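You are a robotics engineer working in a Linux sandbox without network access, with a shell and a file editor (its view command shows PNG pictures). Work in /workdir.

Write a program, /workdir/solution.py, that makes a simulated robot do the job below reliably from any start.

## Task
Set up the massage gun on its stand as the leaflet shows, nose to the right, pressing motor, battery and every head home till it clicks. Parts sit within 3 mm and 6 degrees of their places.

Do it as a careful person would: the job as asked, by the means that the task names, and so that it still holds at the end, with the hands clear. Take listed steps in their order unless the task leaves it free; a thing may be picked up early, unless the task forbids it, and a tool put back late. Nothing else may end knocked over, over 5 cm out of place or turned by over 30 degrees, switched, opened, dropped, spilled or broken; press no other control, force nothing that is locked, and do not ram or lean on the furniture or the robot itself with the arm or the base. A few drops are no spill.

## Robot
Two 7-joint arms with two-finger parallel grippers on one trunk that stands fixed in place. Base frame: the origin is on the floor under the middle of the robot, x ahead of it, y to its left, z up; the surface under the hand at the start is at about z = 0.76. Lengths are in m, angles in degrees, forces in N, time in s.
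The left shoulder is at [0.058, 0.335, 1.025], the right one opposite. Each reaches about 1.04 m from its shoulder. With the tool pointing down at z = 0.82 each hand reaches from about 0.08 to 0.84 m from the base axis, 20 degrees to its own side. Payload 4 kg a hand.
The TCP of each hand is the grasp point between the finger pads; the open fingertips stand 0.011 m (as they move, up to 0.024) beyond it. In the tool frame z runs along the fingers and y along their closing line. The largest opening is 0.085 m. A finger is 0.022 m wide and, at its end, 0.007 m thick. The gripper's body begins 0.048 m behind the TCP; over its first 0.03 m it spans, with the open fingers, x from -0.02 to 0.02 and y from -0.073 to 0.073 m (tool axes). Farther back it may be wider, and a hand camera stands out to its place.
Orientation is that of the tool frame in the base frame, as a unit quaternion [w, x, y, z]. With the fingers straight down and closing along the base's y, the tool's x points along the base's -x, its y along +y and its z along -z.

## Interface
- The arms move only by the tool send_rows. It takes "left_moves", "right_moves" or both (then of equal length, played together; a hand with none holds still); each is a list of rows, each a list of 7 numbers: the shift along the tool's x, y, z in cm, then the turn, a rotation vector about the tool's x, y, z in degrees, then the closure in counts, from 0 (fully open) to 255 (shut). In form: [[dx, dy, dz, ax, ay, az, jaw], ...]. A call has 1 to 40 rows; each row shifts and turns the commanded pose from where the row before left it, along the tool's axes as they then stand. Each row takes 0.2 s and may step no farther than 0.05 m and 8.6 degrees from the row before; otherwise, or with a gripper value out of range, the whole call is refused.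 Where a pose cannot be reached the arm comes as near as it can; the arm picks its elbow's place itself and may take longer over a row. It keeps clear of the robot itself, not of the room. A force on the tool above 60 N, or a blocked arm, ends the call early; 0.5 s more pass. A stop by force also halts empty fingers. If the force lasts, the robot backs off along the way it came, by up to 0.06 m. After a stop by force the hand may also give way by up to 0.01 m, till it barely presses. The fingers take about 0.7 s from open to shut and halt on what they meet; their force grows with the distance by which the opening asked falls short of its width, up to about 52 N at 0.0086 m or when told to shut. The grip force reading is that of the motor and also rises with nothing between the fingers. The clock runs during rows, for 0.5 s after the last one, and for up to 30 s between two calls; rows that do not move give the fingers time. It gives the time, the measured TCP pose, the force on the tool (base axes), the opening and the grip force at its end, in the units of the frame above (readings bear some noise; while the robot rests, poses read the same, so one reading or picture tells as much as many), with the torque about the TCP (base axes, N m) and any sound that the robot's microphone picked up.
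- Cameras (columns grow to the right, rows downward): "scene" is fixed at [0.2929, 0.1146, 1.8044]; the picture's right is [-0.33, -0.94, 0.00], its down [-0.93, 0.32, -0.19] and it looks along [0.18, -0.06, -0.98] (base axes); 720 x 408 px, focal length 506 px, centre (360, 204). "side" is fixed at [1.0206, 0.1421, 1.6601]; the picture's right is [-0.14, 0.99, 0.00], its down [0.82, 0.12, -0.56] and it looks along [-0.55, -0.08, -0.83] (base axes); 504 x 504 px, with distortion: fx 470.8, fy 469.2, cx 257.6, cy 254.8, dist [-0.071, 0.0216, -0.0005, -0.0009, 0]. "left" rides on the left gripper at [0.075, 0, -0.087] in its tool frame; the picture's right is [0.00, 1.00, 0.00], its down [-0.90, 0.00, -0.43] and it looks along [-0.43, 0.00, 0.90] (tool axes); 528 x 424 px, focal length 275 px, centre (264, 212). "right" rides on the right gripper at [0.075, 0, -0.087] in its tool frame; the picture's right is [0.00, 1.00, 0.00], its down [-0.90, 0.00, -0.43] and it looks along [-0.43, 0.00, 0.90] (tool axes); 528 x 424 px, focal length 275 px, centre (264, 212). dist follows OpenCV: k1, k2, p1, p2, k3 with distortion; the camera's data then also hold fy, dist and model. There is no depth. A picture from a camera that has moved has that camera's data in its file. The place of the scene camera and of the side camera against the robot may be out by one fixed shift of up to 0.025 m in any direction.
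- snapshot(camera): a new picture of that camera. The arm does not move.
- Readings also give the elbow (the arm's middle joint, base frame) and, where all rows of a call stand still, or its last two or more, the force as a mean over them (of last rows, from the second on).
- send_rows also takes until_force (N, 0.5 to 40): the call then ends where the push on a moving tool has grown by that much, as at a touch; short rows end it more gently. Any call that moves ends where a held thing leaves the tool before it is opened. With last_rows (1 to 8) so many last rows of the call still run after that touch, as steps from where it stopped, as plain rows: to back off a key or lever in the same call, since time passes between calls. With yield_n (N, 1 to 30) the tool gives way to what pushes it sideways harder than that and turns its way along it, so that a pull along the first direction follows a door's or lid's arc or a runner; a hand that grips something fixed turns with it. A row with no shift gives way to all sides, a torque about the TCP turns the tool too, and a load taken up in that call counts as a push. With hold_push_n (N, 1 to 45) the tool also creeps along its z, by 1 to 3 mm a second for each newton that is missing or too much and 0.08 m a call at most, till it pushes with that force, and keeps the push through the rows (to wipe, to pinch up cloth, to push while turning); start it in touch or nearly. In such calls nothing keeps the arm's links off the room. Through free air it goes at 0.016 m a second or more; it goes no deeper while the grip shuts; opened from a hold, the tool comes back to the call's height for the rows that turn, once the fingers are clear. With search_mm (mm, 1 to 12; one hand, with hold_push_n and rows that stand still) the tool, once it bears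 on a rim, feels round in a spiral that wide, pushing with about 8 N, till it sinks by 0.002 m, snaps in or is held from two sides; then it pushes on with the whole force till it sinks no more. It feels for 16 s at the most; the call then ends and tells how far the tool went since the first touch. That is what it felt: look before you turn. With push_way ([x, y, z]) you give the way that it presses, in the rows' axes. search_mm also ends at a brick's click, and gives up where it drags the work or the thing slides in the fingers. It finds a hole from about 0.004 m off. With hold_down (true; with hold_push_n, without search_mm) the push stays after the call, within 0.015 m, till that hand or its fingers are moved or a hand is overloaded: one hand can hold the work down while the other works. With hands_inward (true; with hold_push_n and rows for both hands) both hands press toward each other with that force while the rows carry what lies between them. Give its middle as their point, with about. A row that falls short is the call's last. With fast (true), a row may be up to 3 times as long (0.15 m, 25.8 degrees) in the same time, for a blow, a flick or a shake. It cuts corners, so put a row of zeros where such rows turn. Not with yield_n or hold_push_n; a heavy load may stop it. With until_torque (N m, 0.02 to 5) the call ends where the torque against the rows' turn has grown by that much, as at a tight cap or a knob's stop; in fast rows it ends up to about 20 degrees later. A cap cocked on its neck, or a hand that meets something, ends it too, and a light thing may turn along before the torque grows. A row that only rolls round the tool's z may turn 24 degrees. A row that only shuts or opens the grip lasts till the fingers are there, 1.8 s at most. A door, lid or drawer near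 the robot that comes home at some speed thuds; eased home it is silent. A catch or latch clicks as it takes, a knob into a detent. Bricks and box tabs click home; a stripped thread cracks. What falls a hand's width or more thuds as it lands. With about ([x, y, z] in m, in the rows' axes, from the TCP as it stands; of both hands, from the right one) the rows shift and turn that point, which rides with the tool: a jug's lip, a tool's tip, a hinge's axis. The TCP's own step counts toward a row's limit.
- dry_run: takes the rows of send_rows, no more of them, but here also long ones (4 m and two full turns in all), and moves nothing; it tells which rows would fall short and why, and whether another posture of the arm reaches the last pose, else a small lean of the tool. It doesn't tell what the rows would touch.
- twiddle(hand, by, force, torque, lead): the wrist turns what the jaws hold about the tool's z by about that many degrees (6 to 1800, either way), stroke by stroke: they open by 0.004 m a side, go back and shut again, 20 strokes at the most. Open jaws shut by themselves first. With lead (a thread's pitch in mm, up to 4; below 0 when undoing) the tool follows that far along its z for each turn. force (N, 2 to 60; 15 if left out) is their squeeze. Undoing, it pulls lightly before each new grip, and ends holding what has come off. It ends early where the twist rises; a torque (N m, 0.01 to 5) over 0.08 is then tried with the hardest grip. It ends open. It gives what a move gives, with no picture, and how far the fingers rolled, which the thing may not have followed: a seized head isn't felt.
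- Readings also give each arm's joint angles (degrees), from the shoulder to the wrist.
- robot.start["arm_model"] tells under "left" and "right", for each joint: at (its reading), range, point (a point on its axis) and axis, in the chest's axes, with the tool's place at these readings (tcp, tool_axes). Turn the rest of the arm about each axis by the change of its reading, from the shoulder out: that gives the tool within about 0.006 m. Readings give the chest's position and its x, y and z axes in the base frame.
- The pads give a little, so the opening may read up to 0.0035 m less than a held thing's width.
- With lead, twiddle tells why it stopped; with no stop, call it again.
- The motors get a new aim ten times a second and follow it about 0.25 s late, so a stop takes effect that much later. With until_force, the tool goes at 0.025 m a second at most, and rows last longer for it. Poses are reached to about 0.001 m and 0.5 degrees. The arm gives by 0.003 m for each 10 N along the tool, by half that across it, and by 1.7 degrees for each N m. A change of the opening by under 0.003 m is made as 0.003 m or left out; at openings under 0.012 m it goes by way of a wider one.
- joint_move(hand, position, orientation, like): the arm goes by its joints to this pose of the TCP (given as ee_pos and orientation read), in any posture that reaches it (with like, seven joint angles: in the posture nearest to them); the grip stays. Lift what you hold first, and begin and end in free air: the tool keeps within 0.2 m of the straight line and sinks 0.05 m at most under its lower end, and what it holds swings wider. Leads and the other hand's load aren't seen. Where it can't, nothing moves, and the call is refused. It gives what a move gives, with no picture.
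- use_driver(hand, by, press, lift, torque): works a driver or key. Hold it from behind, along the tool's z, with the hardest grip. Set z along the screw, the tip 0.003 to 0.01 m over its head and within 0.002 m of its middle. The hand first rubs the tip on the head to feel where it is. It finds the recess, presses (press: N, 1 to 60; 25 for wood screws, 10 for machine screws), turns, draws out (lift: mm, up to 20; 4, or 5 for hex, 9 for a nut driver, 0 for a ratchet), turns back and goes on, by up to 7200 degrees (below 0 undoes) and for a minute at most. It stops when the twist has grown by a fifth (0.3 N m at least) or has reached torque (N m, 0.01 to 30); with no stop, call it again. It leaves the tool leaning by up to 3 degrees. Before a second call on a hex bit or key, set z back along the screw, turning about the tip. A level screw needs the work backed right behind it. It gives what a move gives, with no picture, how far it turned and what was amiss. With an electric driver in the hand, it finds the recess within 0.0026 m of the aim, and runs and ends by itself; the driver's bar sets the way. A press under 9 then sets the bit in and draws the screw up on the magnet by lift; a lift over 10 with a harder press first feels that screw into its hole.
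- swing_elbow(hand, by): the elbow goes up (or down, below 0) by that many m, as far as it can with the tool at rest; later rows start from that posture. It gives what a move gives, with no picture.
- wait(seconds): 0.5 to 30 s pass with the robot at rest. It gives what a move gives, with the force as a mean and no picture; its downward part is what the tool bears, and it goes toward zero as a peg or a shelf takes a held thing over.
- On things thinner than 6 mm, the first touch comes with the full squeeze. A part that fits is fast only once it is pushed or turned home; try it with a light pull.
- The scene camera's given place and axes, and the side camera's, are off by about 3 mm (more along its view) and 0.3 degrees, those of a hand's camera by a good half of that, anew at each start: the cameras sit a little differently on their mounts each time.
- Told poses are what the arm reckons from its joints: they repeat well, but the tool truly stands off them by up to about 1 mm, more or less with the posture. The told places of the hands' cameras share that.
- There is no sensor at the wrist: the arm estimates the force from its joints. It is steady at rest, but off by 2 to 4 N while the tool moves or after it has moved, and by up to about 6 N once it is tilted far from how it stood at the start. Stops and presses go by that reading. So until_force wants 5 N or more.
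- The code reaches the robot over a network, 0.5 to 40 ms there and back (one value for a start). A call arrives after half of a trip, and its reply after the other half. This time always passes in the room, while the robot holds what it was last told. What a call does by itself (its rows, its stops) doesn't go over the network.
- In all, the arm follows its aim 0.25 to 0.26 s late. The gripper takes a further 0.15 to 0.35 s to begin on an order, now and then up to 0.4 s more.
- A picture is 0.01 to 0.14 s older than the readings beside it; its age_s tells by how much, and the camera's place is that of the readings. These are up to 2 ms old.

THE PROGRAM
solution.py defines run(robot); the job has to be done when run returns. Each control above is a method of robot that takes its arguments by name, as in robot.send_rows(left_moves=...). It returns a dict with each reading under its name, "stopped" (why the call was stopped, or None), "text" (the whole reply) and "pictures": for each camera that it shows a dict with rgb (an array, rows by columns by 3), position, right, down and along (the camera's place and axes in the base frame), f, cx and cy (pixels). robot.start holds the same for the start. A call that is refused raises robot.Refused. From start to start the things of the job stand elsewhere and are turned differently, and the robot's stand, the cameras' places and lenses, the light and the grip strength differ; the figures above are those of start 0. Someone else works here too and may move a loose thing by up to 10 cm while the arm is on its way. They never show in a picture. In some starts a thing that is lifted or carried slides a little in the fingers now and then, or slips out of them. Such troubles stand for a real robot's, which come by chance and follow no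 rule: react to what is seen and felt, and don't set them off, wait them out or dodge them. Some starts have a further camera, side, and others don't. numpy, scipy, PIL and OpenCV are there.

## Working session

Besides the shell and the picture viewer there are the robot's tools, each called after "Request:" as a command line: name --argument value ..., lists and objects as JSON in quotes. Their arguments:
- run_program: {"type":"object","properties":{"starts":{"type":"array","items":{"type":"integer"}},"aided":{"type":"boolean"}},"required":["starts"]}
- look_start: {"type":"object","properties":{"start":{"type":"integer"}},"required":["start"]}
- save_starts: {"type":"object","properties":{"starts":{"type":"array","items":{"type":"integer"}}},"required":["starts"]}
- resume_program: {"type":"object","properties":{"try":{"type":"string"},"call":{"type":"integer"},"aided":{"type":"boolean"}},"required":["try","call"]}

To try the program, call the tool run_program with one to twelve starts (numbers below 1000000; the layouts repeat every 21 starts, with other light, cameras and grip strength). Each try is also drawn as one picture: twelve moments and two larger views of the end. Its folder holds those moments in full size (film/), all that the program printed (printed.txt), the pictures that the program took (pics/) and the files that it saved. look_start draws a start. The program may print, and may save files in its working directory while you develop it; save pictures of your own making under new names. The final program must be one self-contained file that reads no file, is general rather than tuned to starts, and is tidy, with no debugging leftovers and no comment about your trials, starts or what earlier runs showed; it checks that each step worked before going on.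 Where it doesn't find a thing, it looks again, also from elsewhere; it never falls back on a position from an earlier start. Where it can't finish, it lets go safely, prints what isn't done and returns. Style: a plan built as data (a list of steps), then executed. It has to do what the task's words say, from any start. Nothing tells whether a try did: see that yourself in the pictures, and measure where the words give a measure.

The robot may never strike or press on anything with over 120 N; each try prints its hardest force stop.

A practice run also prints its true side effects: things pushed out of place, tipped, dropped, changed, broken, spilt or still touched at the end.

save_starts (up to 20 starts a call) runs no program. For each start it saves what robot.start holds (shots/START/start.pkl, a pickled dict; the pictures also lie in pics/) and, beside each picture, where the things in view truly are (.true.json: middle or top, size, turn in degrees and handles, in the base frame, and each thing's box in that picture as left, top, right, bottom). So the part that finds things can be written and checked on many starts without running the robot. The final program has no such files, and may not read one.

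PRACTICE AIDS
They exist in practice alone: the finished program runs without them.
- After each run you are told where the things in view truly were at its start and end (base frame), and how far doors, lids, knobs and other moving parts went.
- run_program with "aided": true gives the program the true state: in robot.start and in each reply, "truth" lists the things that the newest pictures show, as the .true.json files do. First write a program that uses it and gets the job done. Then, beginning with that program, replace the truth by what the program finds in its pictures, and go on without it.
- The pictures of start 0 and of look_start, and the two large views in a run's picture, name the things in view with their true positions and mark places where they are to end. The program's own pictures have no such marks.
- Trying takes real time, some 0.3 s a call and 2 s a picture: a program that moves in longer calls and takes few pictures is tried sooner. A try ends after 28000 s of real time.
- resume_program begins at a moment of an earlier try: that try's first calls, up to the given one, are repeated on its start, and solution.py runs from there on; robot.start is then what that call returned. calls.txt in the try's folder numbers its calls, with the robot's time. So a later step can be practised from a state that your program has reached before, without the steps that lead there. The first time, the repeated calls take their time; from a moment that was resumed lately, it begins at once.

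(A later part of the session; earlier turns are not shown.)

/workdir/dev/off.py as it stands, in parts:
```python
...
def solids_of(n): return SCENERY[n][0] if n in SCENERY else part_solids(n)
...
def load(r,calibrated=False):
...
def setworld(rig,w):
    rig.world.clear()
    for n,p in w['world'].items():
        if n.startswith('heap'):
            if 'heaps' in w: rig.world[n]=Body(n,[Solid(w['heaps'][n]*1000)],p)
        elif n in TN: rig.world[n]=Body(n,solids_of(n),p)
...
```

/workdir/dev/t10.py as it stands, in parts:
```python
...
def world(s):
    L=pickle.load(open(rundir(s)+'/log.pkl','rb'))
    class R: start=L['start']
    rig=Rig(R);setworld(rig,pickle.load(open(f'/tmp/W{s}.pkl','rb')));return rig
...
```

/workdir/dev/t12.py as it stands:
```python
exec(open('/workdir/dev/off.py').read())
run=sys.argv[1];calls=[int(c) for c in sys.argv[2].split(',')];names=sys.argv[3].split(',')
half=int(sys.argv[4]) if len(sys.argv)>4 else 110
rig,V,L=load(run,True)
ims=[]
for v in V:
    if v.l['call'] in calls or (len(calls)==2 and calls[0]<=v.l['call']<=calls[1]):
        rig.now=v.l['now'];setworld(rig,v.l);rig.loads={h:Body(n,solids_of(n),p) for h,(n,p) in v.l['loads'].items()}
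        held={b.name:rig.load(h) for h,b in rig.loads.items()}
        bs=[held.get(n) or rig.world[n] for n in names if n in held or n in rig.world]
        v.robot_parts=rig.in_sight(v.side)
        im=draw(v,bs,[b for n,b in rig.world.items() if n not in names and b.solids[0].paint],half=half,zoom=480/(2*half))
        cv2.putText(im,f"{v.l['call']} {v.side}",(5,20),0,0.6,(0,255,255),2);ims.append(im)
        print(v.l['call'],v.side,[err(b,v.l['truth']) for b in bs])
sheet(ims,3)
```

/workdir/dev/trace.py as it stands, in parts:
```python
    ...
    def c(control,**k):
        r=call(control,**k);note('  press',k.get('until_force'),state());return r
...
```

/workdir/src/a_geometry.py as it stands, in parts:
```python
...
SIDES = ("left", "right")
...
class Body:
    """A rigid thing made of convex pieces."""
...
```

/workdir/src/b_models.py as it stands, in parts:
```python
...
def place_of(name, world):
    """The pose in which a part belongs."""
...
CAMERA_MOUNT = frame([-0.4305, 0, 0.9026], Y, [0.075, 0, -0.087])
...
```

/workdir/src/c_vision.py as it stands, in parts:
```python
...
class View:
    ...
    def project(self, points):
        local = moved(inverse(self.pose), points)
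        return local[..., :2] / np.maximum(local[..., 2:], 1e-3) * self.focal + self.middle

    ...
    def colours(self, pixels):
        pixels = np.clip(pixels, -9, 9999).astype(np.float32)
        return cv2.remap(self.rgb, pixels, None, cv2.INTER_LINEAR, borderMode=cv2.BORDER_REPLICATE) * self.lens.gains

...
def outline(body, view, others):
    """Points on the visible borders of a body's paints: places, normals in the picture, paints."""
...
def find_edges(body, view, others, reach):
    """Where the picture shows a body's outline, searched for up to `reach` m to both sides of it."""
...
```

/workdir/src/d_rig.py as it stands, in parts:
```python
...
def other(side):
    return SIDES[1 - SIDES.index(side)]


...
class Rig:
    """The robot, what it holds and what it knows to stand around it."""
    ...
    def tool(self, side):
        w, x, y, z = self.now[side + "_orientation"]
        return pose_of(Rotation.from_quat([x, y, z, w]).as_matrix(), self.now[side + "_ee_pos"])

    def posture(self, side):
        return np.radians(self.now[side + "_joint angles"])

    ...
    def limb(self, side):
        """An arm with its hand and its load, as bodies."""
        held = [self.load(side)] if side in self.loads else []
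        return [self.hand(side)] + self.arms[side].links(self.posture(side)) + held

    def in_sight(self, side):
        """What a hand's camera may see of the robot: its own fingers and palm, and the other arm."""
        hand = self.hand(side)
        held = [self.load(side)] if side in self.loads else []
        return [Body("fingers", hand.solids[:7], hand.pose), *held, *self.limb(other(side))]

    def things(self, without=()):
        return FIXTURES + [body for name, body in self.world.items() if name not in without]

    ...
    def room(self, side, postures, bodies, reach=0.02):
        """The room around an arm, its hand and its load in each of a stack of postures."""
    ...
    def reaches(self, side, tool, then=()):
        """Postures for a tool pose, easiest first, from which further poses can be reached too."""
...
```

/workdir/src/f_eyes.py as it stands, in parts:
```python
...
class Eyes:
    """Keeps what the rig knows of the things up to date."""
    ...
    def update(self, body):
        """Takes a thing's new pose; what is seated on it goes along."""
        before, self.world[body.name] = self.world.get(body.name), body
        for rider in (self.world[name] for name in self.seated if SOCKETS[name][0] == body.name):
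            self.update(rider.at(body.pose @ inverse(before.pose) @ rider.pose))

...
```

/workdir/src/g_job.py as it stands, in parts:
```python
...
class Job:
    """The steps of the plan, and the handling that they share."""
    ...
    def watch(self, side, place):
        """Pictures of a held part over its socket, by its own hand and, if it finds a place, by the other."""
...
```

View /workdir/v/a.png

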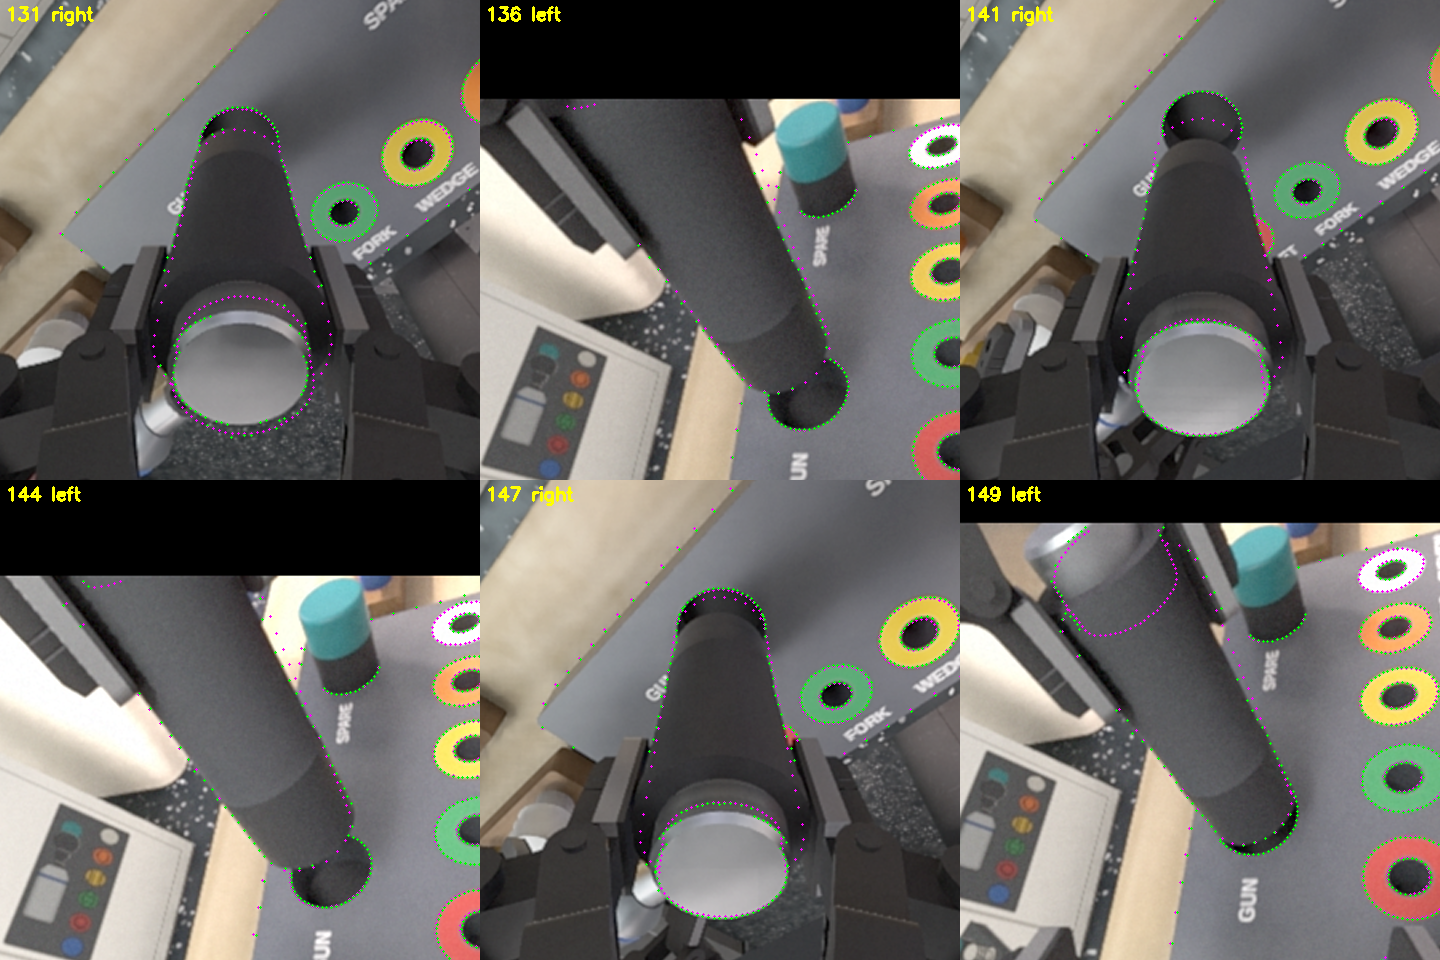

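```bash
cd /workdir && grep -v "too many moves\|   \* send_rows stopped in row" runs/011_start7/notes.txt | cut -c1-130 | sed -n 118,215p | sed 's/ [0-9]*r\]/]/; s/  */ /g'
```

```text
[473 811s] !! the thumb doesn't sit in its place
[480 820s] locate thumb q0.00 err[-1.17 -4.77 1.51] tilt13.0/1
[489 833s] locate thumb q0.00 err[0.42 3.97 0.49] tilt12.1/1
[507 868s] locate thumb q0.00 err[-0.17 2.85 -1.49] tilt13.7/1
[507 868s] !! the thumb is nowhere to be seen
[516 884s] locate thumb q0.00 err[-0.1 3.25 -0.73] tilt13.6/1
[534 915s] locate thumb q0.00 err[ 0.19 3.37 -2.1 ] tilt11.0/1
[534 915s] !! the thumb is nowhere to be seen
[544 933s] locate thumb q0.00 err[ 1. 3.94 -2.58] tilt11.3/1
[545 940s] !! there is no place to look from
[555 960s] locate thumb q0.00 err[ 3.66 -1.36 -4.72] tilt11.0/1
[556 967s] !! there is no place to look from
[566 988s] locate thumb q0.00 err[ 2.78 -0.27 -0.23] tilt5.1/1
[567 996s] !! there is no place to look from
[577 1017s] locate thumb q0.00 err[ 3.45 -1.14 -5.77] tilt11.9/1
[584 1030s] locate thumb q0.00 err[ 5.25 -2.28 1.62] tilt11.4/1
[585 1034s] !! there is no place to look from
[595 1058s] locate thumb q0.00 err[-0.12 -2.17 -4.45] tilt21.9/1
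[605 1081s] !! there is no place to look from
[614 1100s] locate thumb q0.00 err[ 0.28 4.48 -1.87] tilt8.0/1
[614 1100s] !! there is no place to look from
[621 1126s] locate cushion q0.76 err[ 0.33 -0.32 -2.03] tilt0.2/0
[621 1126s] locate motor q0.33 err[ 1.04 -11.13 -0.2 ] tilt11.3/0
[621 1126s] locate ball q0.78 err[ 0.8 0.66 -1.21] tilt2.1/0
[621 1126s] next_move cushion direct l0.2 p15 z33 w36+20
[628 1136s] grasp cushion w35.5 F[-0.4 -0.8 -0.9] off[ 0.3 0.57 -0.24]
[637 1149s] measure cushion n2 q0.19 host0.21 chg 1.1mm 1.1deg off[ 0.54 0.49 60.46] 1.3deg
[642 1153s] measure cushion n2 q0.04 host0.26 chg 0.8mm 0.9deg off[ 0.04 -0.21 26.13] 1.2deg
[643 1154s] pre short22.9 lat0.6 ang0.2 F0.0 [0. 0. 0.] w35.5
[644 1157s] press 9 short11.6 lat0.4 ang0.1 F-0.1 [-2.1 0.9 -0.1] w35.5
[645 1160s] press 20 short4.5 lat0.2 ang0.2 F0.1 [-1.5 0.2 0.1] w35.5
[646 1163s] press 30 short0.2 lat0.2 ang0.2 F1.1 [-1.6 -0.3 1.1] w35.5
[653 1170s] measure cushion n2 q-0.18 host0.36 chg 1.5mm 3.5deg off[1.2 2.47 0.79] 3.5deg
[653 1170s] !! the cushion doesn't sit in its place
[661 1180s] locate cushion q-0.24 err[-7. 9.27 7.78] tilt51.2/0
[672 1199s] locate cushion q-0.17 err[-18.66 3.01 -9.71] tilt84.6/0
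[690 1233s] locate cushion q0.00 err[-36.73 202.22 -38.02] tilt91.4/0
[690 1233s] !! the cushion is nowhere to be seen
[700 1250s] locate cushion q-0.21 err[ 1.12 0.05 -0.63] tilt1.0/0
[701 1257s] !! there is no place to look from
[711 1280s] locate cushion q0.00 err[ 1.3 -0.87 -0.91] tilt1.7/0
[712 1287s] !! there is no place to look from
[722 1310s] locate cushion q0.00 err[ 1.4 -0.76 -0.92] tilt1.6/0
[723 1318s] !! there is no place to look from
[733 1341s] locate cushion q0.00 err[ 1.43 -0.47 -0.92] tilt1.3/0
[734 1348s] !! there is no place to look from
[744 1372s] locate cushion q0.00 err[ 1.38 -0.91 -0.95] tilt1.9/0
[745 1379s] !! there is no place to look from
[755 1402s] locate cushion q-0.07 err[ 1.53 -0.58 -0.72] tilt1.3/0
[756 1410s] !! there is no place to look from
[766 1432s] locate cushion q0.00 err[ 1.61 -0.57 -0.72] tilt1.9/0
[767 1440s] !! there is no place to look from
[773 1459s] locate bullet q0.80 err[ 0.44 -0.08 0.73] tilt0.4/0
[773 1459s] locate flat q0.86 err[ 0.07 -0.14 0.1 ] tilt1.1/0
[773 1459s] next_move bullet direct r0.2 p15 z32 w22+20
[781 1471s] grasp bullet w21.7 F[ 0.3 -0.8 4.3] off[ 0.09 -0.38 0.57]
[790 1484s] !! there is no place to look from
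[790 1484s] measure bullet n1 q0.09 host0.84 chg 1.1mm 2.2deg off[ 0.72 -1.33 59.14] 2.1deg
[793 1488s] measure bullet n1 q-0.01 host0.81 chg 1.1mm 1.3deg off[-0.17 0.29 25.31] 1.4deg
[793 1488s] !! there is nowhere to leave the bullet
[798 1493s] !! there is no place to look from
[798 1493s] measure bullet n1 q0.09 host0.81 chg 0.5mm 0.3deg off[ 0.01 -0.06 59.87] 0.2deg
[801 1496s] measure bullet n1 q-0.06 host0.80 chg 1.1mm 1.3deg off[ 0.52 0.23 24.95] 1.1deg
[801 1496s] !! there is nowhere to leave the bullet
[806 1501s] !! there is no place to look from
[806 1501s] measure bullet n1 q0.05 host0.80 chg 0.3mm 0.2deg off[ 0.22 -0.08 59.81] 0.3deg
[809 1504s] measure bullet n1 q-0.09 host0.78 chg 0.7mm 1.2deg off[ 0.12 0.34 25.89] 1.2deg
[809 1504s] !! there is nowhere to leave the bullet
[814 1509s] !! there is no place to look from
[814 1509s] measure bullet n1 q0.11 host0.83 chg 0.1mm 0.3deg off[-0.39 -0.78 59.68] 0.4deg
[817 1512s] measure bullet n1 q-0.07 host0.81 chg 1.2mm 1.2deg off[-0.1 0.79 25.24] 1.5deg
[817 1512s] !! there is nowhere to leave the bullet
[822 1517s] !! there is no place to look from
[822 1517s] measure bullet n1 q0.12 host0.82 chg 0.3mm 0.3deg off[ 0.04 0.2 60.32] 0.6deg
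[825 1520s] measure bullet n1 q-0.05 host0.84 chg 1.1mm 1.0deg off[ 0.06 0.56 25.39] 1.1deg
[825 1520s] !! there is nowhere to leave the bullet
[830 1525s] !! there is no place to look from
[830 1525s] measure bullet n1 q0.11 host0.83 chg 0.9mm 0.2deg off[-0.2 -0.55 59.89] 0.2deg
[833 1528s] measure bullet n1 q-0.06 host0.80 chg 1.6mm 1.1deg off[-0.13 0.26 24.71] 1.2deg
[833 1528s] !! there is nowhere to leave the bullet
[838 1532s] !! there is no place to look from
[838 1532s] measure bullet n1 q0.13 host0.81 chg 0.7mm 0.4deg off[ 0.37 0.42 60.22] 0.3deg
[841 1536s] measure bullet n1 q-0.06 host0.79 chg 1.5mm 1.3deg off[-0.18 0.17 24.84] 1.1deg
[841 1536s] !! there is nowhere to leave the bullet
[846 1540s] !! there is no place to look from
[846 1540s] measure bullet n1 q0.19 host0.82 chg 0.5mm 0.3deg off[-0.56 -0.56 59.42] 0.5deg
[849 1544s] measure bullet n1 q0.01 host0.80 chg 1.6mm 1.2deg off[ 0.27 0.43 25.05] 1.2deg
[850 1545s] pre short23.7 lat0.2 ang0.3 F0.0 [0. 0. 0.] w21.7
[851 1548s] press 9 short6.2 lat0.3 ang0.2 F0.2 [-0.2 0.5 0.2] w21.7
[852 1550s] press 20 short4.1 lat0.4 ang0.1 F1.2 [-1. -0.3 1.2] w21.7
[853 1554s] press 30 short0.3 lat0.4 ang0.2 F0.4 [ 0.2 -0.2 0.4] w21.7
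[858 1560s] measure bullet n1 q0.19 host0.77 chg 5.3mm 10.3deg off[-10.78 -6.04 2.45] 10.2deg
[858 1560s] !! the bullet doesn't sit in its place
[865 1568s] locate bullet q0.00 err[-3.86 1.62 1.67] tilt10.6/1
[876 1586s] locate bullet q0.00 err[ 3.2 0.66 -0.93] tilt9.6/1
[894 1618s] locate bullet q0.00 err[ 0.17 3.43 -1.8 ] tilt12.0/1
[894 1618s] !! the bullet is nowhere to be seen
[901 1630s] locate flat q0.83 err[ 0.41 -0.74 0.07] tilt0.3/0
```

```bash
cd /workdir && grep -v "too many moves\|   \* send_rows stopped in row" runs/011_start15/notes.txt | cut -c1-130 | sed -n 11,62p | sed 's/ [0-9]*r\]/]/; s/  */ /g'
```

```text
[32 77s] survey None
[41 90s] locate battery q0.69 err[-0.17 -0.62 -1.13] tilt0.1/0
[41 90s] locate flat q0.90 err[-0.44 -0.16 -0.73] tilt0.5/0
[41 90s] locate bullet q0.69 err[ 0.06 -0.82 -0.61] tilt92.6/92
[41 90s] next_move battery direct r0.1 p0 z42 w38+20
[48 100s] grasp battery w38.0 F[ 1.1 -0.5 -0.2] off[-0.42 0.24 0.29]
[58 114s] measure battery n2 q0.60 host0.72 chg 0.7mm 0.4deg off[-0.74 0.12 60.7 ] 0.5deg
[63 118s] measure battery n2 q0.55 host0.69 chg 0.6mm 0.1deg off[-0.69 0.5 34.67] 0.1deg
[64 119s] pre short31.2 lat0.4 ang0.1 F0.0 [0. 0. 0.] w38.0
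[65 123s] press 9 short6.3 lat0.3 ang0.1 F-1.2 [ 0.8 -0.3 -1.2] w38.0
[66 126s] press 20 short0.2 lat0.2 ang0.1 F2.2 [-0.3 0. 2.2] w38.0
[73 133s] measure battery n2 q0.71 host0.70 chg 1.3mm 0.9deg off[0.45 0.69 0.02] 0.9deg
[73 133s] insert None
[84 146s] locate handle q0.52 err[-0.27 -0.69 -0.11] tilt0.1/0
[84 146s] locate flat q0.62 err[ 0.56 -1.21 -1.27] tilt1.0/0
[84 146s] locate fork q0.70 err[-0.53 -0.78 0.2 ] tilt0.1/0
[84 146s] next_move handle direct l0.2 p0 z82 w42+20
[93 162s] grasp handle w41.6 F[-1. -0.1 0.2] off[ 0.05 -0.38 0.26]
[105 181s] measure handle n2 q0.57 host0.81 chg 0.6mm 0.3deg off[-0.43 -0.12 60.23] 0.4deg
[110 185s] measure handle n2 q0.55 host0.80 chg 0.6mm 0.2deg off[-0.27 0.04 34.03] 0.3deg
[111 186s] pre short30.8 lat0.5 ang0.3 F0.0 [0. 0. 0.] w41.6
[112 190s] press 9 short0.2 lat0.8 ang0.2 F0.1 [-0.4 -0.4 0.1] w41.6
[119 197s] measure handle n2 q0.55 host0.80 chg 0.6mm 0.2deg off[-0.95 0.48 -0.06] 0.3deg
[119 197s] insert None
[126 205s] locate motor q0.29 err[ 0.61 -10.35 -0.47] tilt1.7/0
[126 205s] locate wedge q0.48 err[ 0.96 0.75 -1.91] tilt0.3/0
[126 205s] locate cushion q0.45 err[ 2.12 -2.28 -2.27] tilt6.6/0
[126 205s] next_move motor direct l0.3 p0 z26 w52+20
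[134 228s] grasp motor w51.5 F[-0.6 -1.6 -1.4] off[-0.14 -0.36 -0.1 ]
[144 243s] measure motor n2 q0.50 host0.60 chg 0.8mm 3.1deg off[ 0.29 -2.23 60.5 ] 3.6deg
[149 248s] measure motor n2 q0.48 host0.69 chg 0.6mm 0.3deg off[-0. 0.55 20.02] 0.2deg
[150 248s] pre short16.6 lat0.5 ang0.2 F0.0 [0. 0. 0.] w51.5
[151 251s] press 9 short2.6 lat0.7 ang0.2 F3.7 [-0.2 -0.1 3.7] w51.5
[152 254s] press 20 short2.2 lat0.3 ang0.5 F3.4 [-1.3 -0.5 3.4] w51.5
[153 257s] press 30 short-0.6 lat2.9 ang1.3 F3.1 [-1.3 -0.1 3.1] w51.2
[160 264s] measure motor n2 q0.43 host0.88 chg 3.9mm 2.9deg off[ 2.87 -2.59 0.29] 1.5deg
[160 264s] !! the motor doesn't sit in its place
[166 272s] locate motor q0.49 err[ 1.38 -10.55 -0.25] tilt2.6/0
[166 272s] next_move motor direct l0.2 p0 z26 w52+20
[174 284s] grasp motor w51.5 F[ 1.1 -0.6 0.7] off[0.01 0.15 0.06]
[183 299s] measure motor n2 q0.47 host0.03 chg 0.7mm 3.5deg off[ 0.11 -1.84 60.69] 3.3deg
[188 304s] measure motor n2 q0.46 host0.23 chg 0.2mm 0.2deg off[ 0.9 -2.18 26.07] 0.6deg
[189 305s] pre short26.1 lat1.0 ang0.4 F0.0 [0. 0. 0.] w51.5
[190 306s] press 9 short25.9 lat0.1 ang0.2 F-12.5 [ 2.6 1.4 -12.5] w51.5
[196 310s] measure motor n2 q0.46 host0.24 chg 0.6mm 0.5deg off[ 1.58 -2.42 26.28] 0.5deg
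[197 311s] pre short26.1 lat1.2 ang0.5 F0.0 [0. 0. 0.] w51.5
[198 313s] press 9 short26.0 lat0.6 ang0.3 F-11.6 [ 3.6 0.3 -11.6] w51.5
[204 317s] measure motor n2 q0.45 host0.24 chg 0.6mm 1.4deg off[ 1.88 -2.32 26.48] 0.9deg
[205 318s] pre short26.4 lat1.2 ang0.4 F0.0 [0. 0. 0.] w51.5
[206 319s] press 9 short26.2 lat0.6 ang0.3 F-11.2 [ 1.5 0.5 -11.2] w51.5
[208 322s] !! the motor doesn't find its way in
[216 334s] measure motor n2 q0.42 host0.05 chg 0.8mm 0.9deg off[ 1.05 -0.17 59.78] 0.8deg
```

```bash
cd /workdir && cat dev/fake.py; OMP_NUM_THREADS=1 python3 dev/t12.py 011_start7 447,473 thumb,stand 130
```

```text
# kinematic stand-in for the robot, for offline checks of planning code
import pickle,numpy as np,sys
sys.path.insert(0,'/workdir')
from scipy.spatial.transform import Rotation
class Fake:
    class Refused(Exception): pass
    def __init__(s,S,start,truth=None):
        s.S=S;s.start=dict(start);s.now={k:v for k,v in start.items() if k not in('pictures',)}
        s.arms={h:S.Arm(start['arm_model'][h],np.array(start['chest position'])) for h in S.SIDES}
        s.truth=truth; s.calls=0
        if truth: s.start['truth']=truth
    def set(s,h,q):
        T=s.arms[h].forward(q[None])[0][0];x,y,z,w=Rotation.from_matrix(T[:3,:3]).as_quat()
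        s.now={**s.now,h+'_joint angles':np.degrees(q).round(1).tolist(),h+'_ee_pos':T[:3,3].tolist(),h+'_orientation':[w,x,y,z]}
    def joint_move(s,hand,position,orientation,like):
        s.calls+=1
        s.now['time_s']=round(s.now['time_s']+0.5+np.abs(np.array(like)-s.now[hand+'_joint angles']).max()/20,1)
        s.set(hand,np.radians(like));return s.now
    def wait(s,seconds): return s.now
    def snapshot(s,camera):
        p=dict(s.start['pictures'][camera])
        if camera!='scene':
            T=s.arms[camera].forward(np.radians(s.now[camera+'_joint angles'])[None])[0][0]@s.S.CAMERA_MOUNT
            p.update(position=T[:3,3],right=T[:3,0],down=T[:3,1],along=T[:3,2])
        return {'pictures':{camera:p},'truth':s.truth or []}
454 left ['err[0.46 0.11 0.98] tilt0.3/0', 'err[1.75 0.12 0.35] tilt0.1/0']
457 right ['err[-0.54  0.11  0.88] tilt0.3/0', 'err[1.75 0.12 0.35] tilt0.1/0']
460 left ['err[-0.32  0.24  0.41] tilt0.2/0', 'err[1.75 0.12 0.35] tilt0.1/0']
462 right ['err[-0.32  0.24  0.31] tilt0.2/0', 'err[1.75 0.12 0.35] tilt0.1/0']
471 left ['err[ 0.66 -0.65 -0.07] tilt0.4/1', 'err[ 1.   -0.6   0.34] tilt0.1/0']
473 right ['err[ 0.66 -0.65 -0.07] tilt0.4/1', 'err[ 1.   -0.6   0.34] tilt0.1/0']
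```

View /workdir/v/a.png

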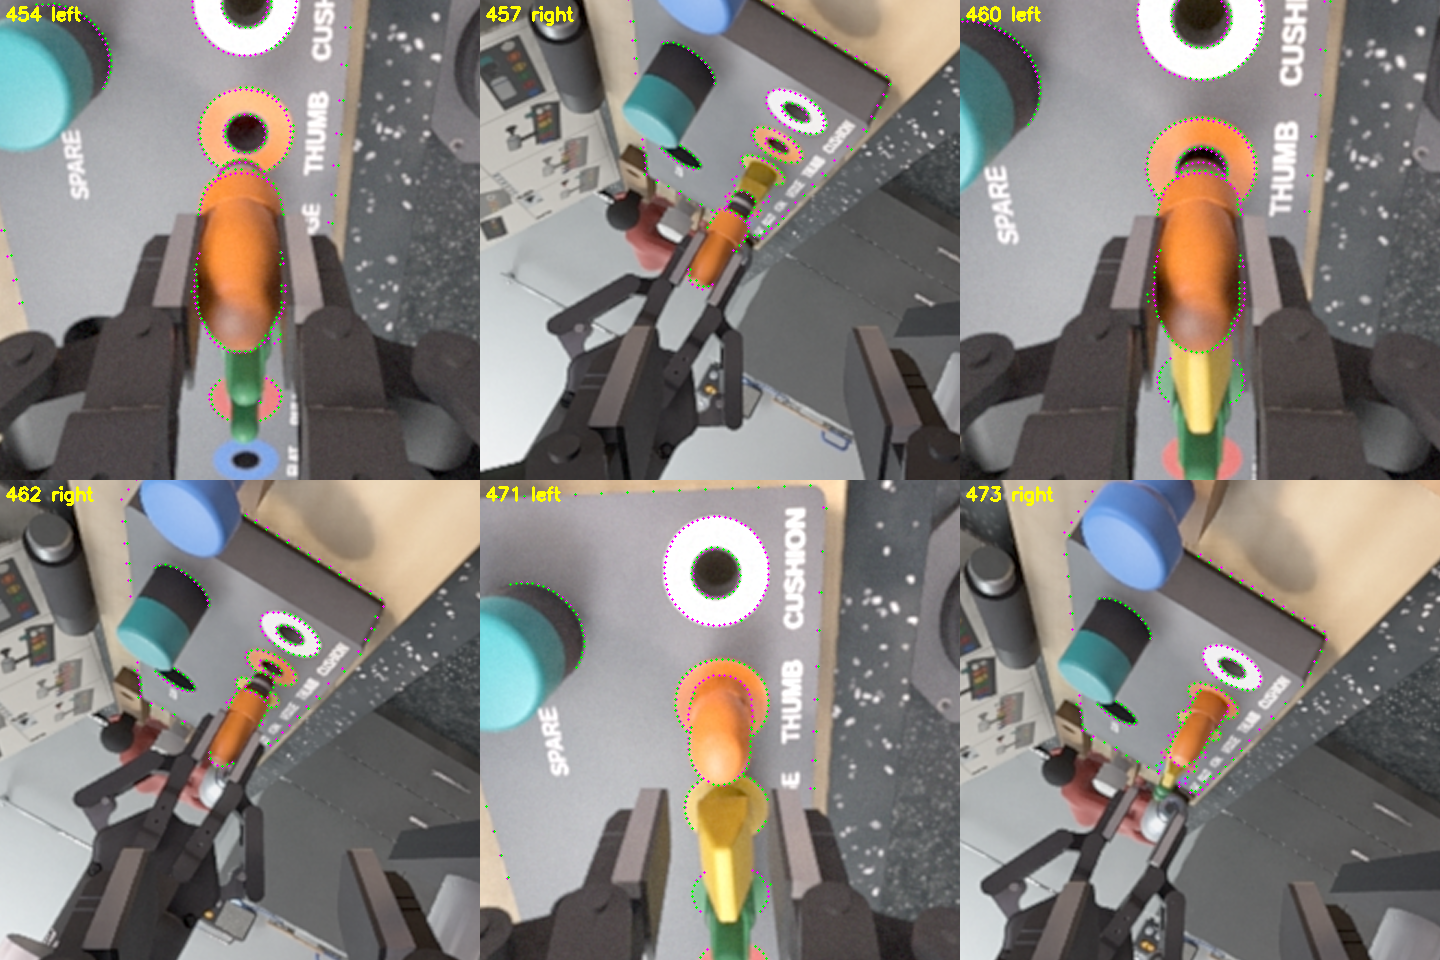

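```bash
cd /workdir && cat > dev/t13.py <<'E'
exec(open('/workdir/dev/off.py').read())
run=sys.argv[1];calls=[int(c) for c in sys.argv[2].split(',')];names=sys.argv[3].split(',')
rig,V,L=load(run,True)
for v in V:
    if calls[0]<=v.l['call']<=calls[1]:
        rig.now=v.l['now'];setworld(rig,v.l);rig.loads={h:Body(n,solids_of(n),p) for h,(n,p) in v.l['loads'].items()}
        held={b.name:rig.load(h) for h,b in rig.loads.items()}
        v.robot_parts=rig.in_sight(v.side)
        for n in names:
            b=held.get(n) or rig.world[n];o=[x for m,x in rig.world.items() if m!=n and x.solids[0].paint]
            pts,nr,paints=outline(b,v,o);e=find_edges(b,v,o,0.0015)
            line=f"{v.l['call']} {v.side[0]} {n}:"
            for p in sorted(set(paints)):
                m=paints==p;c=v.colours((v.project(pts[m])-2.5*nr[m])[None])[0]
                hsv=np.median(cv2.cvtColor(c[None],cv2.COLOR_RGB2HSV)[0],0)
                line+=f" {p}{m.sum()} e{e.evidence[m].mean():.2f} w{e.weights[m].mean():.2f} ({hsv[0]:.0f},{hsv[1]:.2f},{hsv[2]:.2f})"
            print(line)
E
OMP_NUM_THREADS=1 python3 dev/t13.py 011_start7 447,473 thumb,stand; OMP_NUM_THREADS=1 python3 dev/t13.py 011_start7 630,653 cushion;  OMP_NUM_THREADS=1 python3 dev/t13.py 011_start7 785,793 bullet
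```

```text
454 l thumb: black12 e-0.78 w0.19 (16,0.49,0.64) orange66 e0.13 w0.54 (22,0.74,0.48)
454 l stand: black74 e0.52 w0.68 (267,0.15,0.14) green3 e0.26 w0.35 (136,0.38,0.56) grey35 e0.30 w0.46 (226,0.04,0.54) orange43 e-0.10 w0.44 (27,0.56,0.96) red21 e0.61 w0.77 (2,0.49,0.85) white60 e-0.91 w0.10 (177,0.05,1.02)
457 r thumb: black12 e0.44 w0.68 (339,0.17,0.14) orange24 e0.47 w0.73 (20,0.81,0.62)
457 r stand: black51 e0.47 w0.68 (235,0.19,0.09) blue4 e-1.00 w0.00 (18,0.59,0.62) green6 e-0.95 w0.01 (102,0.29,0.49) grey54 e0.13 w0.42 (210,0.09,0.49) orange23 e0.13 w0.58 (22,0.58,0.86) red6 e-0.68 w0.17 (189,0.39,0.63) white28 e-0.72 w0.20 (218,0.04,0.95) yellow14 e0.59 w0.76 (42,0.62,0.54)
460 l thumb: black12 e-0.75 w0.06 (13,0.42,0.47) orange68 e0.08 w0.50 (20,0.71,0.51)
460 l stand: black79 e0.51 w0.64 (37,0.14,0.12) green20 e0.26 w0.54 (139,0.37,0.59) grey32 e0.21 w0.41 (234,0.03,0.51) orange42 e0.38 w0.68 (24,0.67,0.96) white70 e-0.74 w0.18 (176,0.05,1.02)
462 r thumb: black11 e0.42 w0.65 (10,0.37,0.15) orange22 e0.53 w0.74 (20,0.82,0.62)
462 r stand: black50 e0.54 w0.70 (235,0.18,0.09) green3 e-1.00 w0.00 (26,0.56,0.63) grey48 e0.09 w0.41 (209,0.09,0.47) orange19 e0.40 w0.72 (20,0.61,0.79) white28 e-0.29 w0.41 (218,0.02,0.93) yellow9 e0.37 w0.70 (42,0.51,0.68)
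471 l thumb: orange52 e-0.22 w0.38 (22,0.72,0.88)
471 l stand: black53 e0.73 w0.77 (35,0.12,0.15) blue1 e0.93 w0.93 (218,0.56,0.93) green19 e0.17 w0.43 (139,0.39,0.60) grey33 e0.67 w0.72 (223,0.05,0.56) orange38 e0.62 w0.77 (23,0.63,0.96) red20 e0.84 w0.89 (2,0.51,0.91) white60 e-0.91 w0.09 (177,0.05,1.02) yellow21 e0.78 w0.85 (43,0.56,0.88)
473 r thumb: orange32 e0.37 w0.64 (21,0.81,0.68)
473 r stand: black41 e0.69 w0.76 (234,0.16,0.08) blue6 e-0.02 w0.44 (219,0.45,0.68) green6 e-1.00 w0.00 (57,0.29,0.47) grey55 e-0.00 w0.37 (210,0.10,0.49) orange16 e0.55 w0.74 (20,0.68,0.74) red6 e-0.40 w0.27 (11,0.47,0.67) white28 e-0.65 w0.21 (219,0.04,0.95) yellow7 e0.43 w0.68 (42,0.55,0.77)
634 l cushion: black18 e0.44 w0.65 (30,0.07,0.33) white75 e-0.42 w0.28 (50,0.05,0.50)
637 r cushion: black11 e0.09 w0.34 (349,0.08,0.37) white42 e0.43 w0.72 (219,0.03,0.77)
640 l cushion: black17 e0.32 w0.53 (29,0.07,0.33) white68 e-0.25 w0.38 (35,0.05,0.53)
642 r cushion: black9 e-0.06 w0.26 (332,0.07,0.42) white35 e0.21 w0.61 (253,0.02,0.86)
651 l cushion: white72 e-0.45 w0.32 (129,0.05,0.81)
653 r cushion: white48 e0.15 w0.58 (305,0.03,0.75)
790 r bullet: black18 e0.28 w0.44 (278,0.12,0.17) red72 e-0.28 w0.39 (4,0.71,0.31)
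793 r bullet: black17 e0.08 w0.35 (353,0.35,0.20) red70 e-0.06 w0.44 (2,0.71,0.31)
```

```bash
cd /workdir && sed -i 's/if v.l\[.call.\] in calls or (len(calls)==2 and calls\[0\]<=v.l\[.call.\]<=calls\[1\]):/if v.l["call"] in calls or (len(calls)==2 and calls[0]<=v.l["call"]<=calls[1]):/' dev/t12.py && OMP_NUM_THREADS=1 python3 dev/t12.py 011_start7 51,52,53,54,55,66,67,358,359,360,634,790,410,411 bullet,cushion,battery,fork,wedge 130 >/dev/null; python3 - <<'E'
import re
s=open('/workdir/dev/t12.py').read()
s=s.replace("bs=[held.get(n) or rig.world[n] for n in names if n in held or n in rig.world]","bs=[held.get(n) or rig.world[n] for n in names if n in held or n in rig.world] if names!=['held'] else list(held.values())\n        if not bs: continue")
open('/workdir/dev/t12.py','w').write(s)
E
OMP_NUM_THREADS=1 python3 dev/t12.py 011_start7 51,52,53,54,55,358,359,360,363,634,790,406,407,408,409,410,411 held 130
```

```text
360 left ['err[-10.32  -1.32  -0.29] tilt0.2/18']
363 right ['err[-10.62  -1.32  -0.19] tilt0.2/18']
408 left ['err[ 0.58  0.58 -0.08] tilt0.1/1']
634 left ['err[ 0.56  0.45 -1.47] tilt0.1/0']
790 right ['err[-0.44 -0.74  1.95] tilt0.4/1']
```

View /workdir/v/a.png

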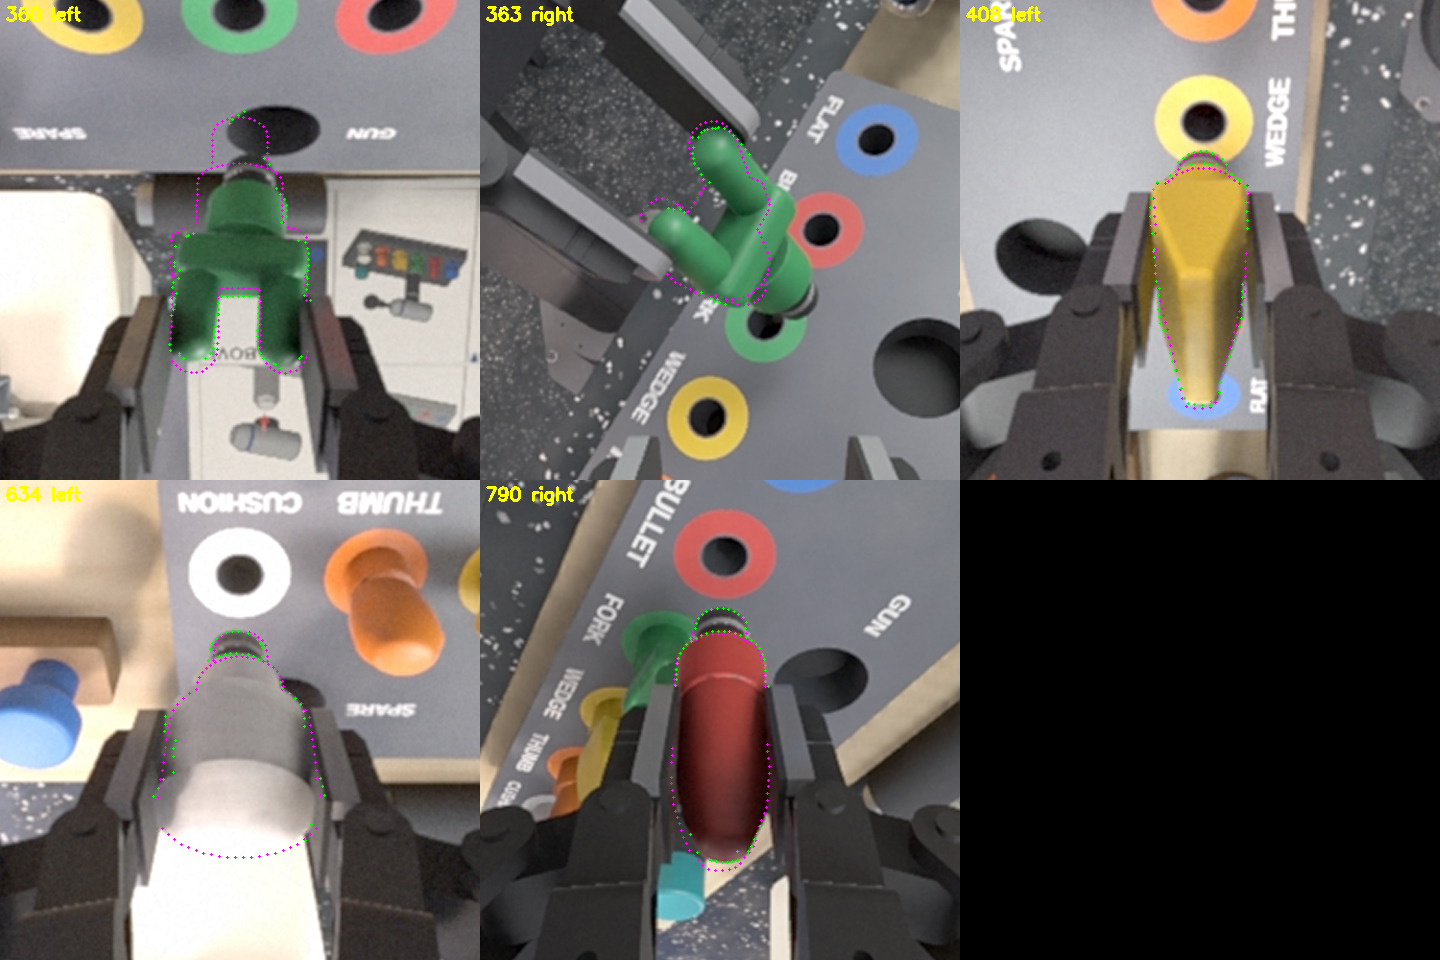

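```bash
cd /workdir && cat >> dev/off.py <<'E'
class Kin:
    """kinematic stand-in: joint_move only"""
    class Refused(Exception): pass
    def __init__(s,rig,pic=None): s.rig=rig;s.moves=[];s.pic=pic
    def joint_move(s,hand,position,orientation,like):
        n=dict(s.rig.now);s.moves.append((hand,np.abs(np.array(like)-n[hand+'_joint angles']).max().round()))
        n.update({hand+'_joint angles':like,hand+'_ee_pos':position,hand+'_orientation':orientation,'stopped':None,'text':''});return n
    def wait(s,seconds): return dict(s.rig.now,text='')
    def snapshot(s,camera):
        T=s.rig.tool(camera)@CAMERA_MOUNT
        return {'pictures':{camera:dict(rgb=np.zeros((424,528,3),np.uint8),f=275,cx=264,cy=212,position=T[:3,3],right=T[:3,0],down=T[:3,1],along=T[:3,2])}}
def at_view(rig,v,L):
    rig.now=v.l['now'];setworld(rig,dict(v.l,heaps=L['worlds'][0]['heaps']));rig.loads={h:Body(n,solids_of(n),p) for h,(n,p) in v.l['loads'].items()}
    rig.aims={h:rig.tool(h) for h in SIDES};v.robot_parts=rig.in_sight(v.side);rig.robot=Kin(rig)
def job_at(rig):
    j=Job.__new__(Job);j.rig=rig;j.world=rig.world;j.eyes=Eyes(rig);j.failed_grips=[];j.doubted={};return j
E
cat > dev/t14.py <<'E'
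exec(open('/workdir/dev/off.py').read())
rig,V,L=load(sys.argv[1],True)
for c in map(int,sys.argv[2:]):
    v=[v for v in V if v.l['call']<=c][-1];at_view(rig,v,L);j=job_at(rig)
    side=v.side;name=rig.loads[side].name
    print(v.l['call'],side,name,rig.tool(side)[:3,3],rig.tool(side)[:3,2],'other',rig.tool(other(side))[:3,3],np.degrees(rig.posture(other(side))))
    tr=Rig.travel
    def travel(s,side,tool,then=(),clear_way=True):
        ps=list(itertools.islice(s.reaches(side,tool,then),3))
        r=tr(s,side,tool,then,clear_way)
        print('  try',tool[:3,3],[(round(s.room(side,p[None],s.limb(other(side)),0.04)[0]*1000),round(s.room(side,p[None],s.things())[0]*1000)) for p in ps],r);return r
    Rig.travel=travel;t=time.time()
    print(len(j.watch(side,place_of(name,rig.world))),time.time()-t);Rig.travel=tr
E
OMP_NUM_THREADS=1 python3 dev/t14.py 011_start7 56 790
```

```text
56 right battery [ 0.6  -0.16  0.89] [ 0.18 -0.68 -0.71] other [0.42 0.5  1.1 ] [  8.4  13.2  43.9  84.7  -9.   85.6 110.6]
  try [ 0.48 -0.22  0.93] [(-107, 14), (-103, 20), (-114, -8)] False
  try [ 0.47 -0.2   0.91] [(-87, -4), (-84, 20), (-90, -38)] False
  try [ 0.5  -0.2   0.96] [(-106, 20), (-96, 20), (-113, 20)] False
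  try [ 0.49 -0.19  0.94] [(-105, 13), (-107, -13), (-105, 20)] False
  try [ 0.41 -0.25  0.96] [(-82, -5), (-88, 13), (-79, -23)] False
  try [ 0.4  -0.24  0.94] [(-103, -26), (-102, 2), (-104, -67)] False
  try [ 0.47 -0.19  0.92] [(-101, -1), (-99, 20), (-99, -36)] False
  try [ 0.45 -0.23  1.  ] [(-60, 20), (-52, 19), (-48, 2)] False
  try [ 0.46 -0.2   0.9 ] [(-82, -5), (-80, 20), (-85, -40)] False
  try [ 0.39 -0.24  0.92] [(-90, -43), (-91, -7), (-89, -79)] False
  try [ 0.43 -0.22  0.99] [(-54, -2), (-59, 20), (-52, -35)] False
  try [ 0.39 -0.25  0.89] [(-58, -42), (-58, -42), (-59, -72)] False
1 0.3690226078033447
790 right bullet [0.53 0.01 0.9 ] [ 0.12 -0.22 -0.97] other [0.42 0.5  1.1 ] [ 11.1  13.8  48.1  84.6 -10.4  86.1  82. ]
  try [ 0.43 -0.08  0.93] [(-60, 20), (-65, 4), (-66, -26)] False
  try [ 0.46 -0.07  0.96] [(-73, 20), (-65, 20), (-77, 11)] False
  try [ 0.42 -0.06  0.94] [(-51, 20), (-51, -9), (-51, 20)] False
  try [ 0.41 -0.04  0.93] [(-12, 20), (-12, -31), (-12, 20)] False
  try [ 0.44 -0.1   0.92] [(-53, 15), (-59, -10), (-57, -36)] False
  try [ 0.44 -0.07  0.95] [(-75, 15), (-77, -12), (-67, 20)] False
  try [ 0.49 -0.08  0.97] [(-56, 20), (-49, 20), (-59, 20)] False
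  try [ 0.39 -0.02  0.92] [(40, -53), (40, 9), (40, -105)] False
  try [ 0.43 -0.08  0.93] [(-67, 6), (-68, -23), (-58, 20)] False
  try [ 0.43 -0.11  0.89] [(-30, 8), (-30, -6), (-21, 20)] False
  try [ 0.45 -0.04  0.97] [(-54, 20), (-55, 14), (-54, 20)] False
  try [ 0.45 -0.09  0.93] [(-59, 10), (-57, 20), (-61, -9)] False
1 0.8142604827880859
```

```bash
cd /workdir && ls shots/11 shots/11/pics && python3 - <<'E'
import cv2,numpy as np,glob
ims=[]
for s in range(9,21):
    im=cv2.imread(glob.glob(f'/workdir/shots/{s}/pics/*scene.png')[0])
    im=cv2.resize(im[0:330,60:660],(500,275),interpolation=cv2.INTER_AREA)
    cv2.putText(im,str(s),(5,22),0,0.8,(0,255,255),2);ims.append(im)
cv2.imwrite('/workdir/v/a.png',np.vstack([np.hstack(ims[i:i+3]) for i in range(0,12,3)]))
E
```

```text
shots/11:
pics
start.pkl

shots/11/pics:
000_left.json
000_left.png
000_left.true.json
000_right.json
000_right.png
000_right.true.json
000_scene.json
000_scene.png
000_scene.true.json
000_side.json
000_side.png
000_side.true.json
```

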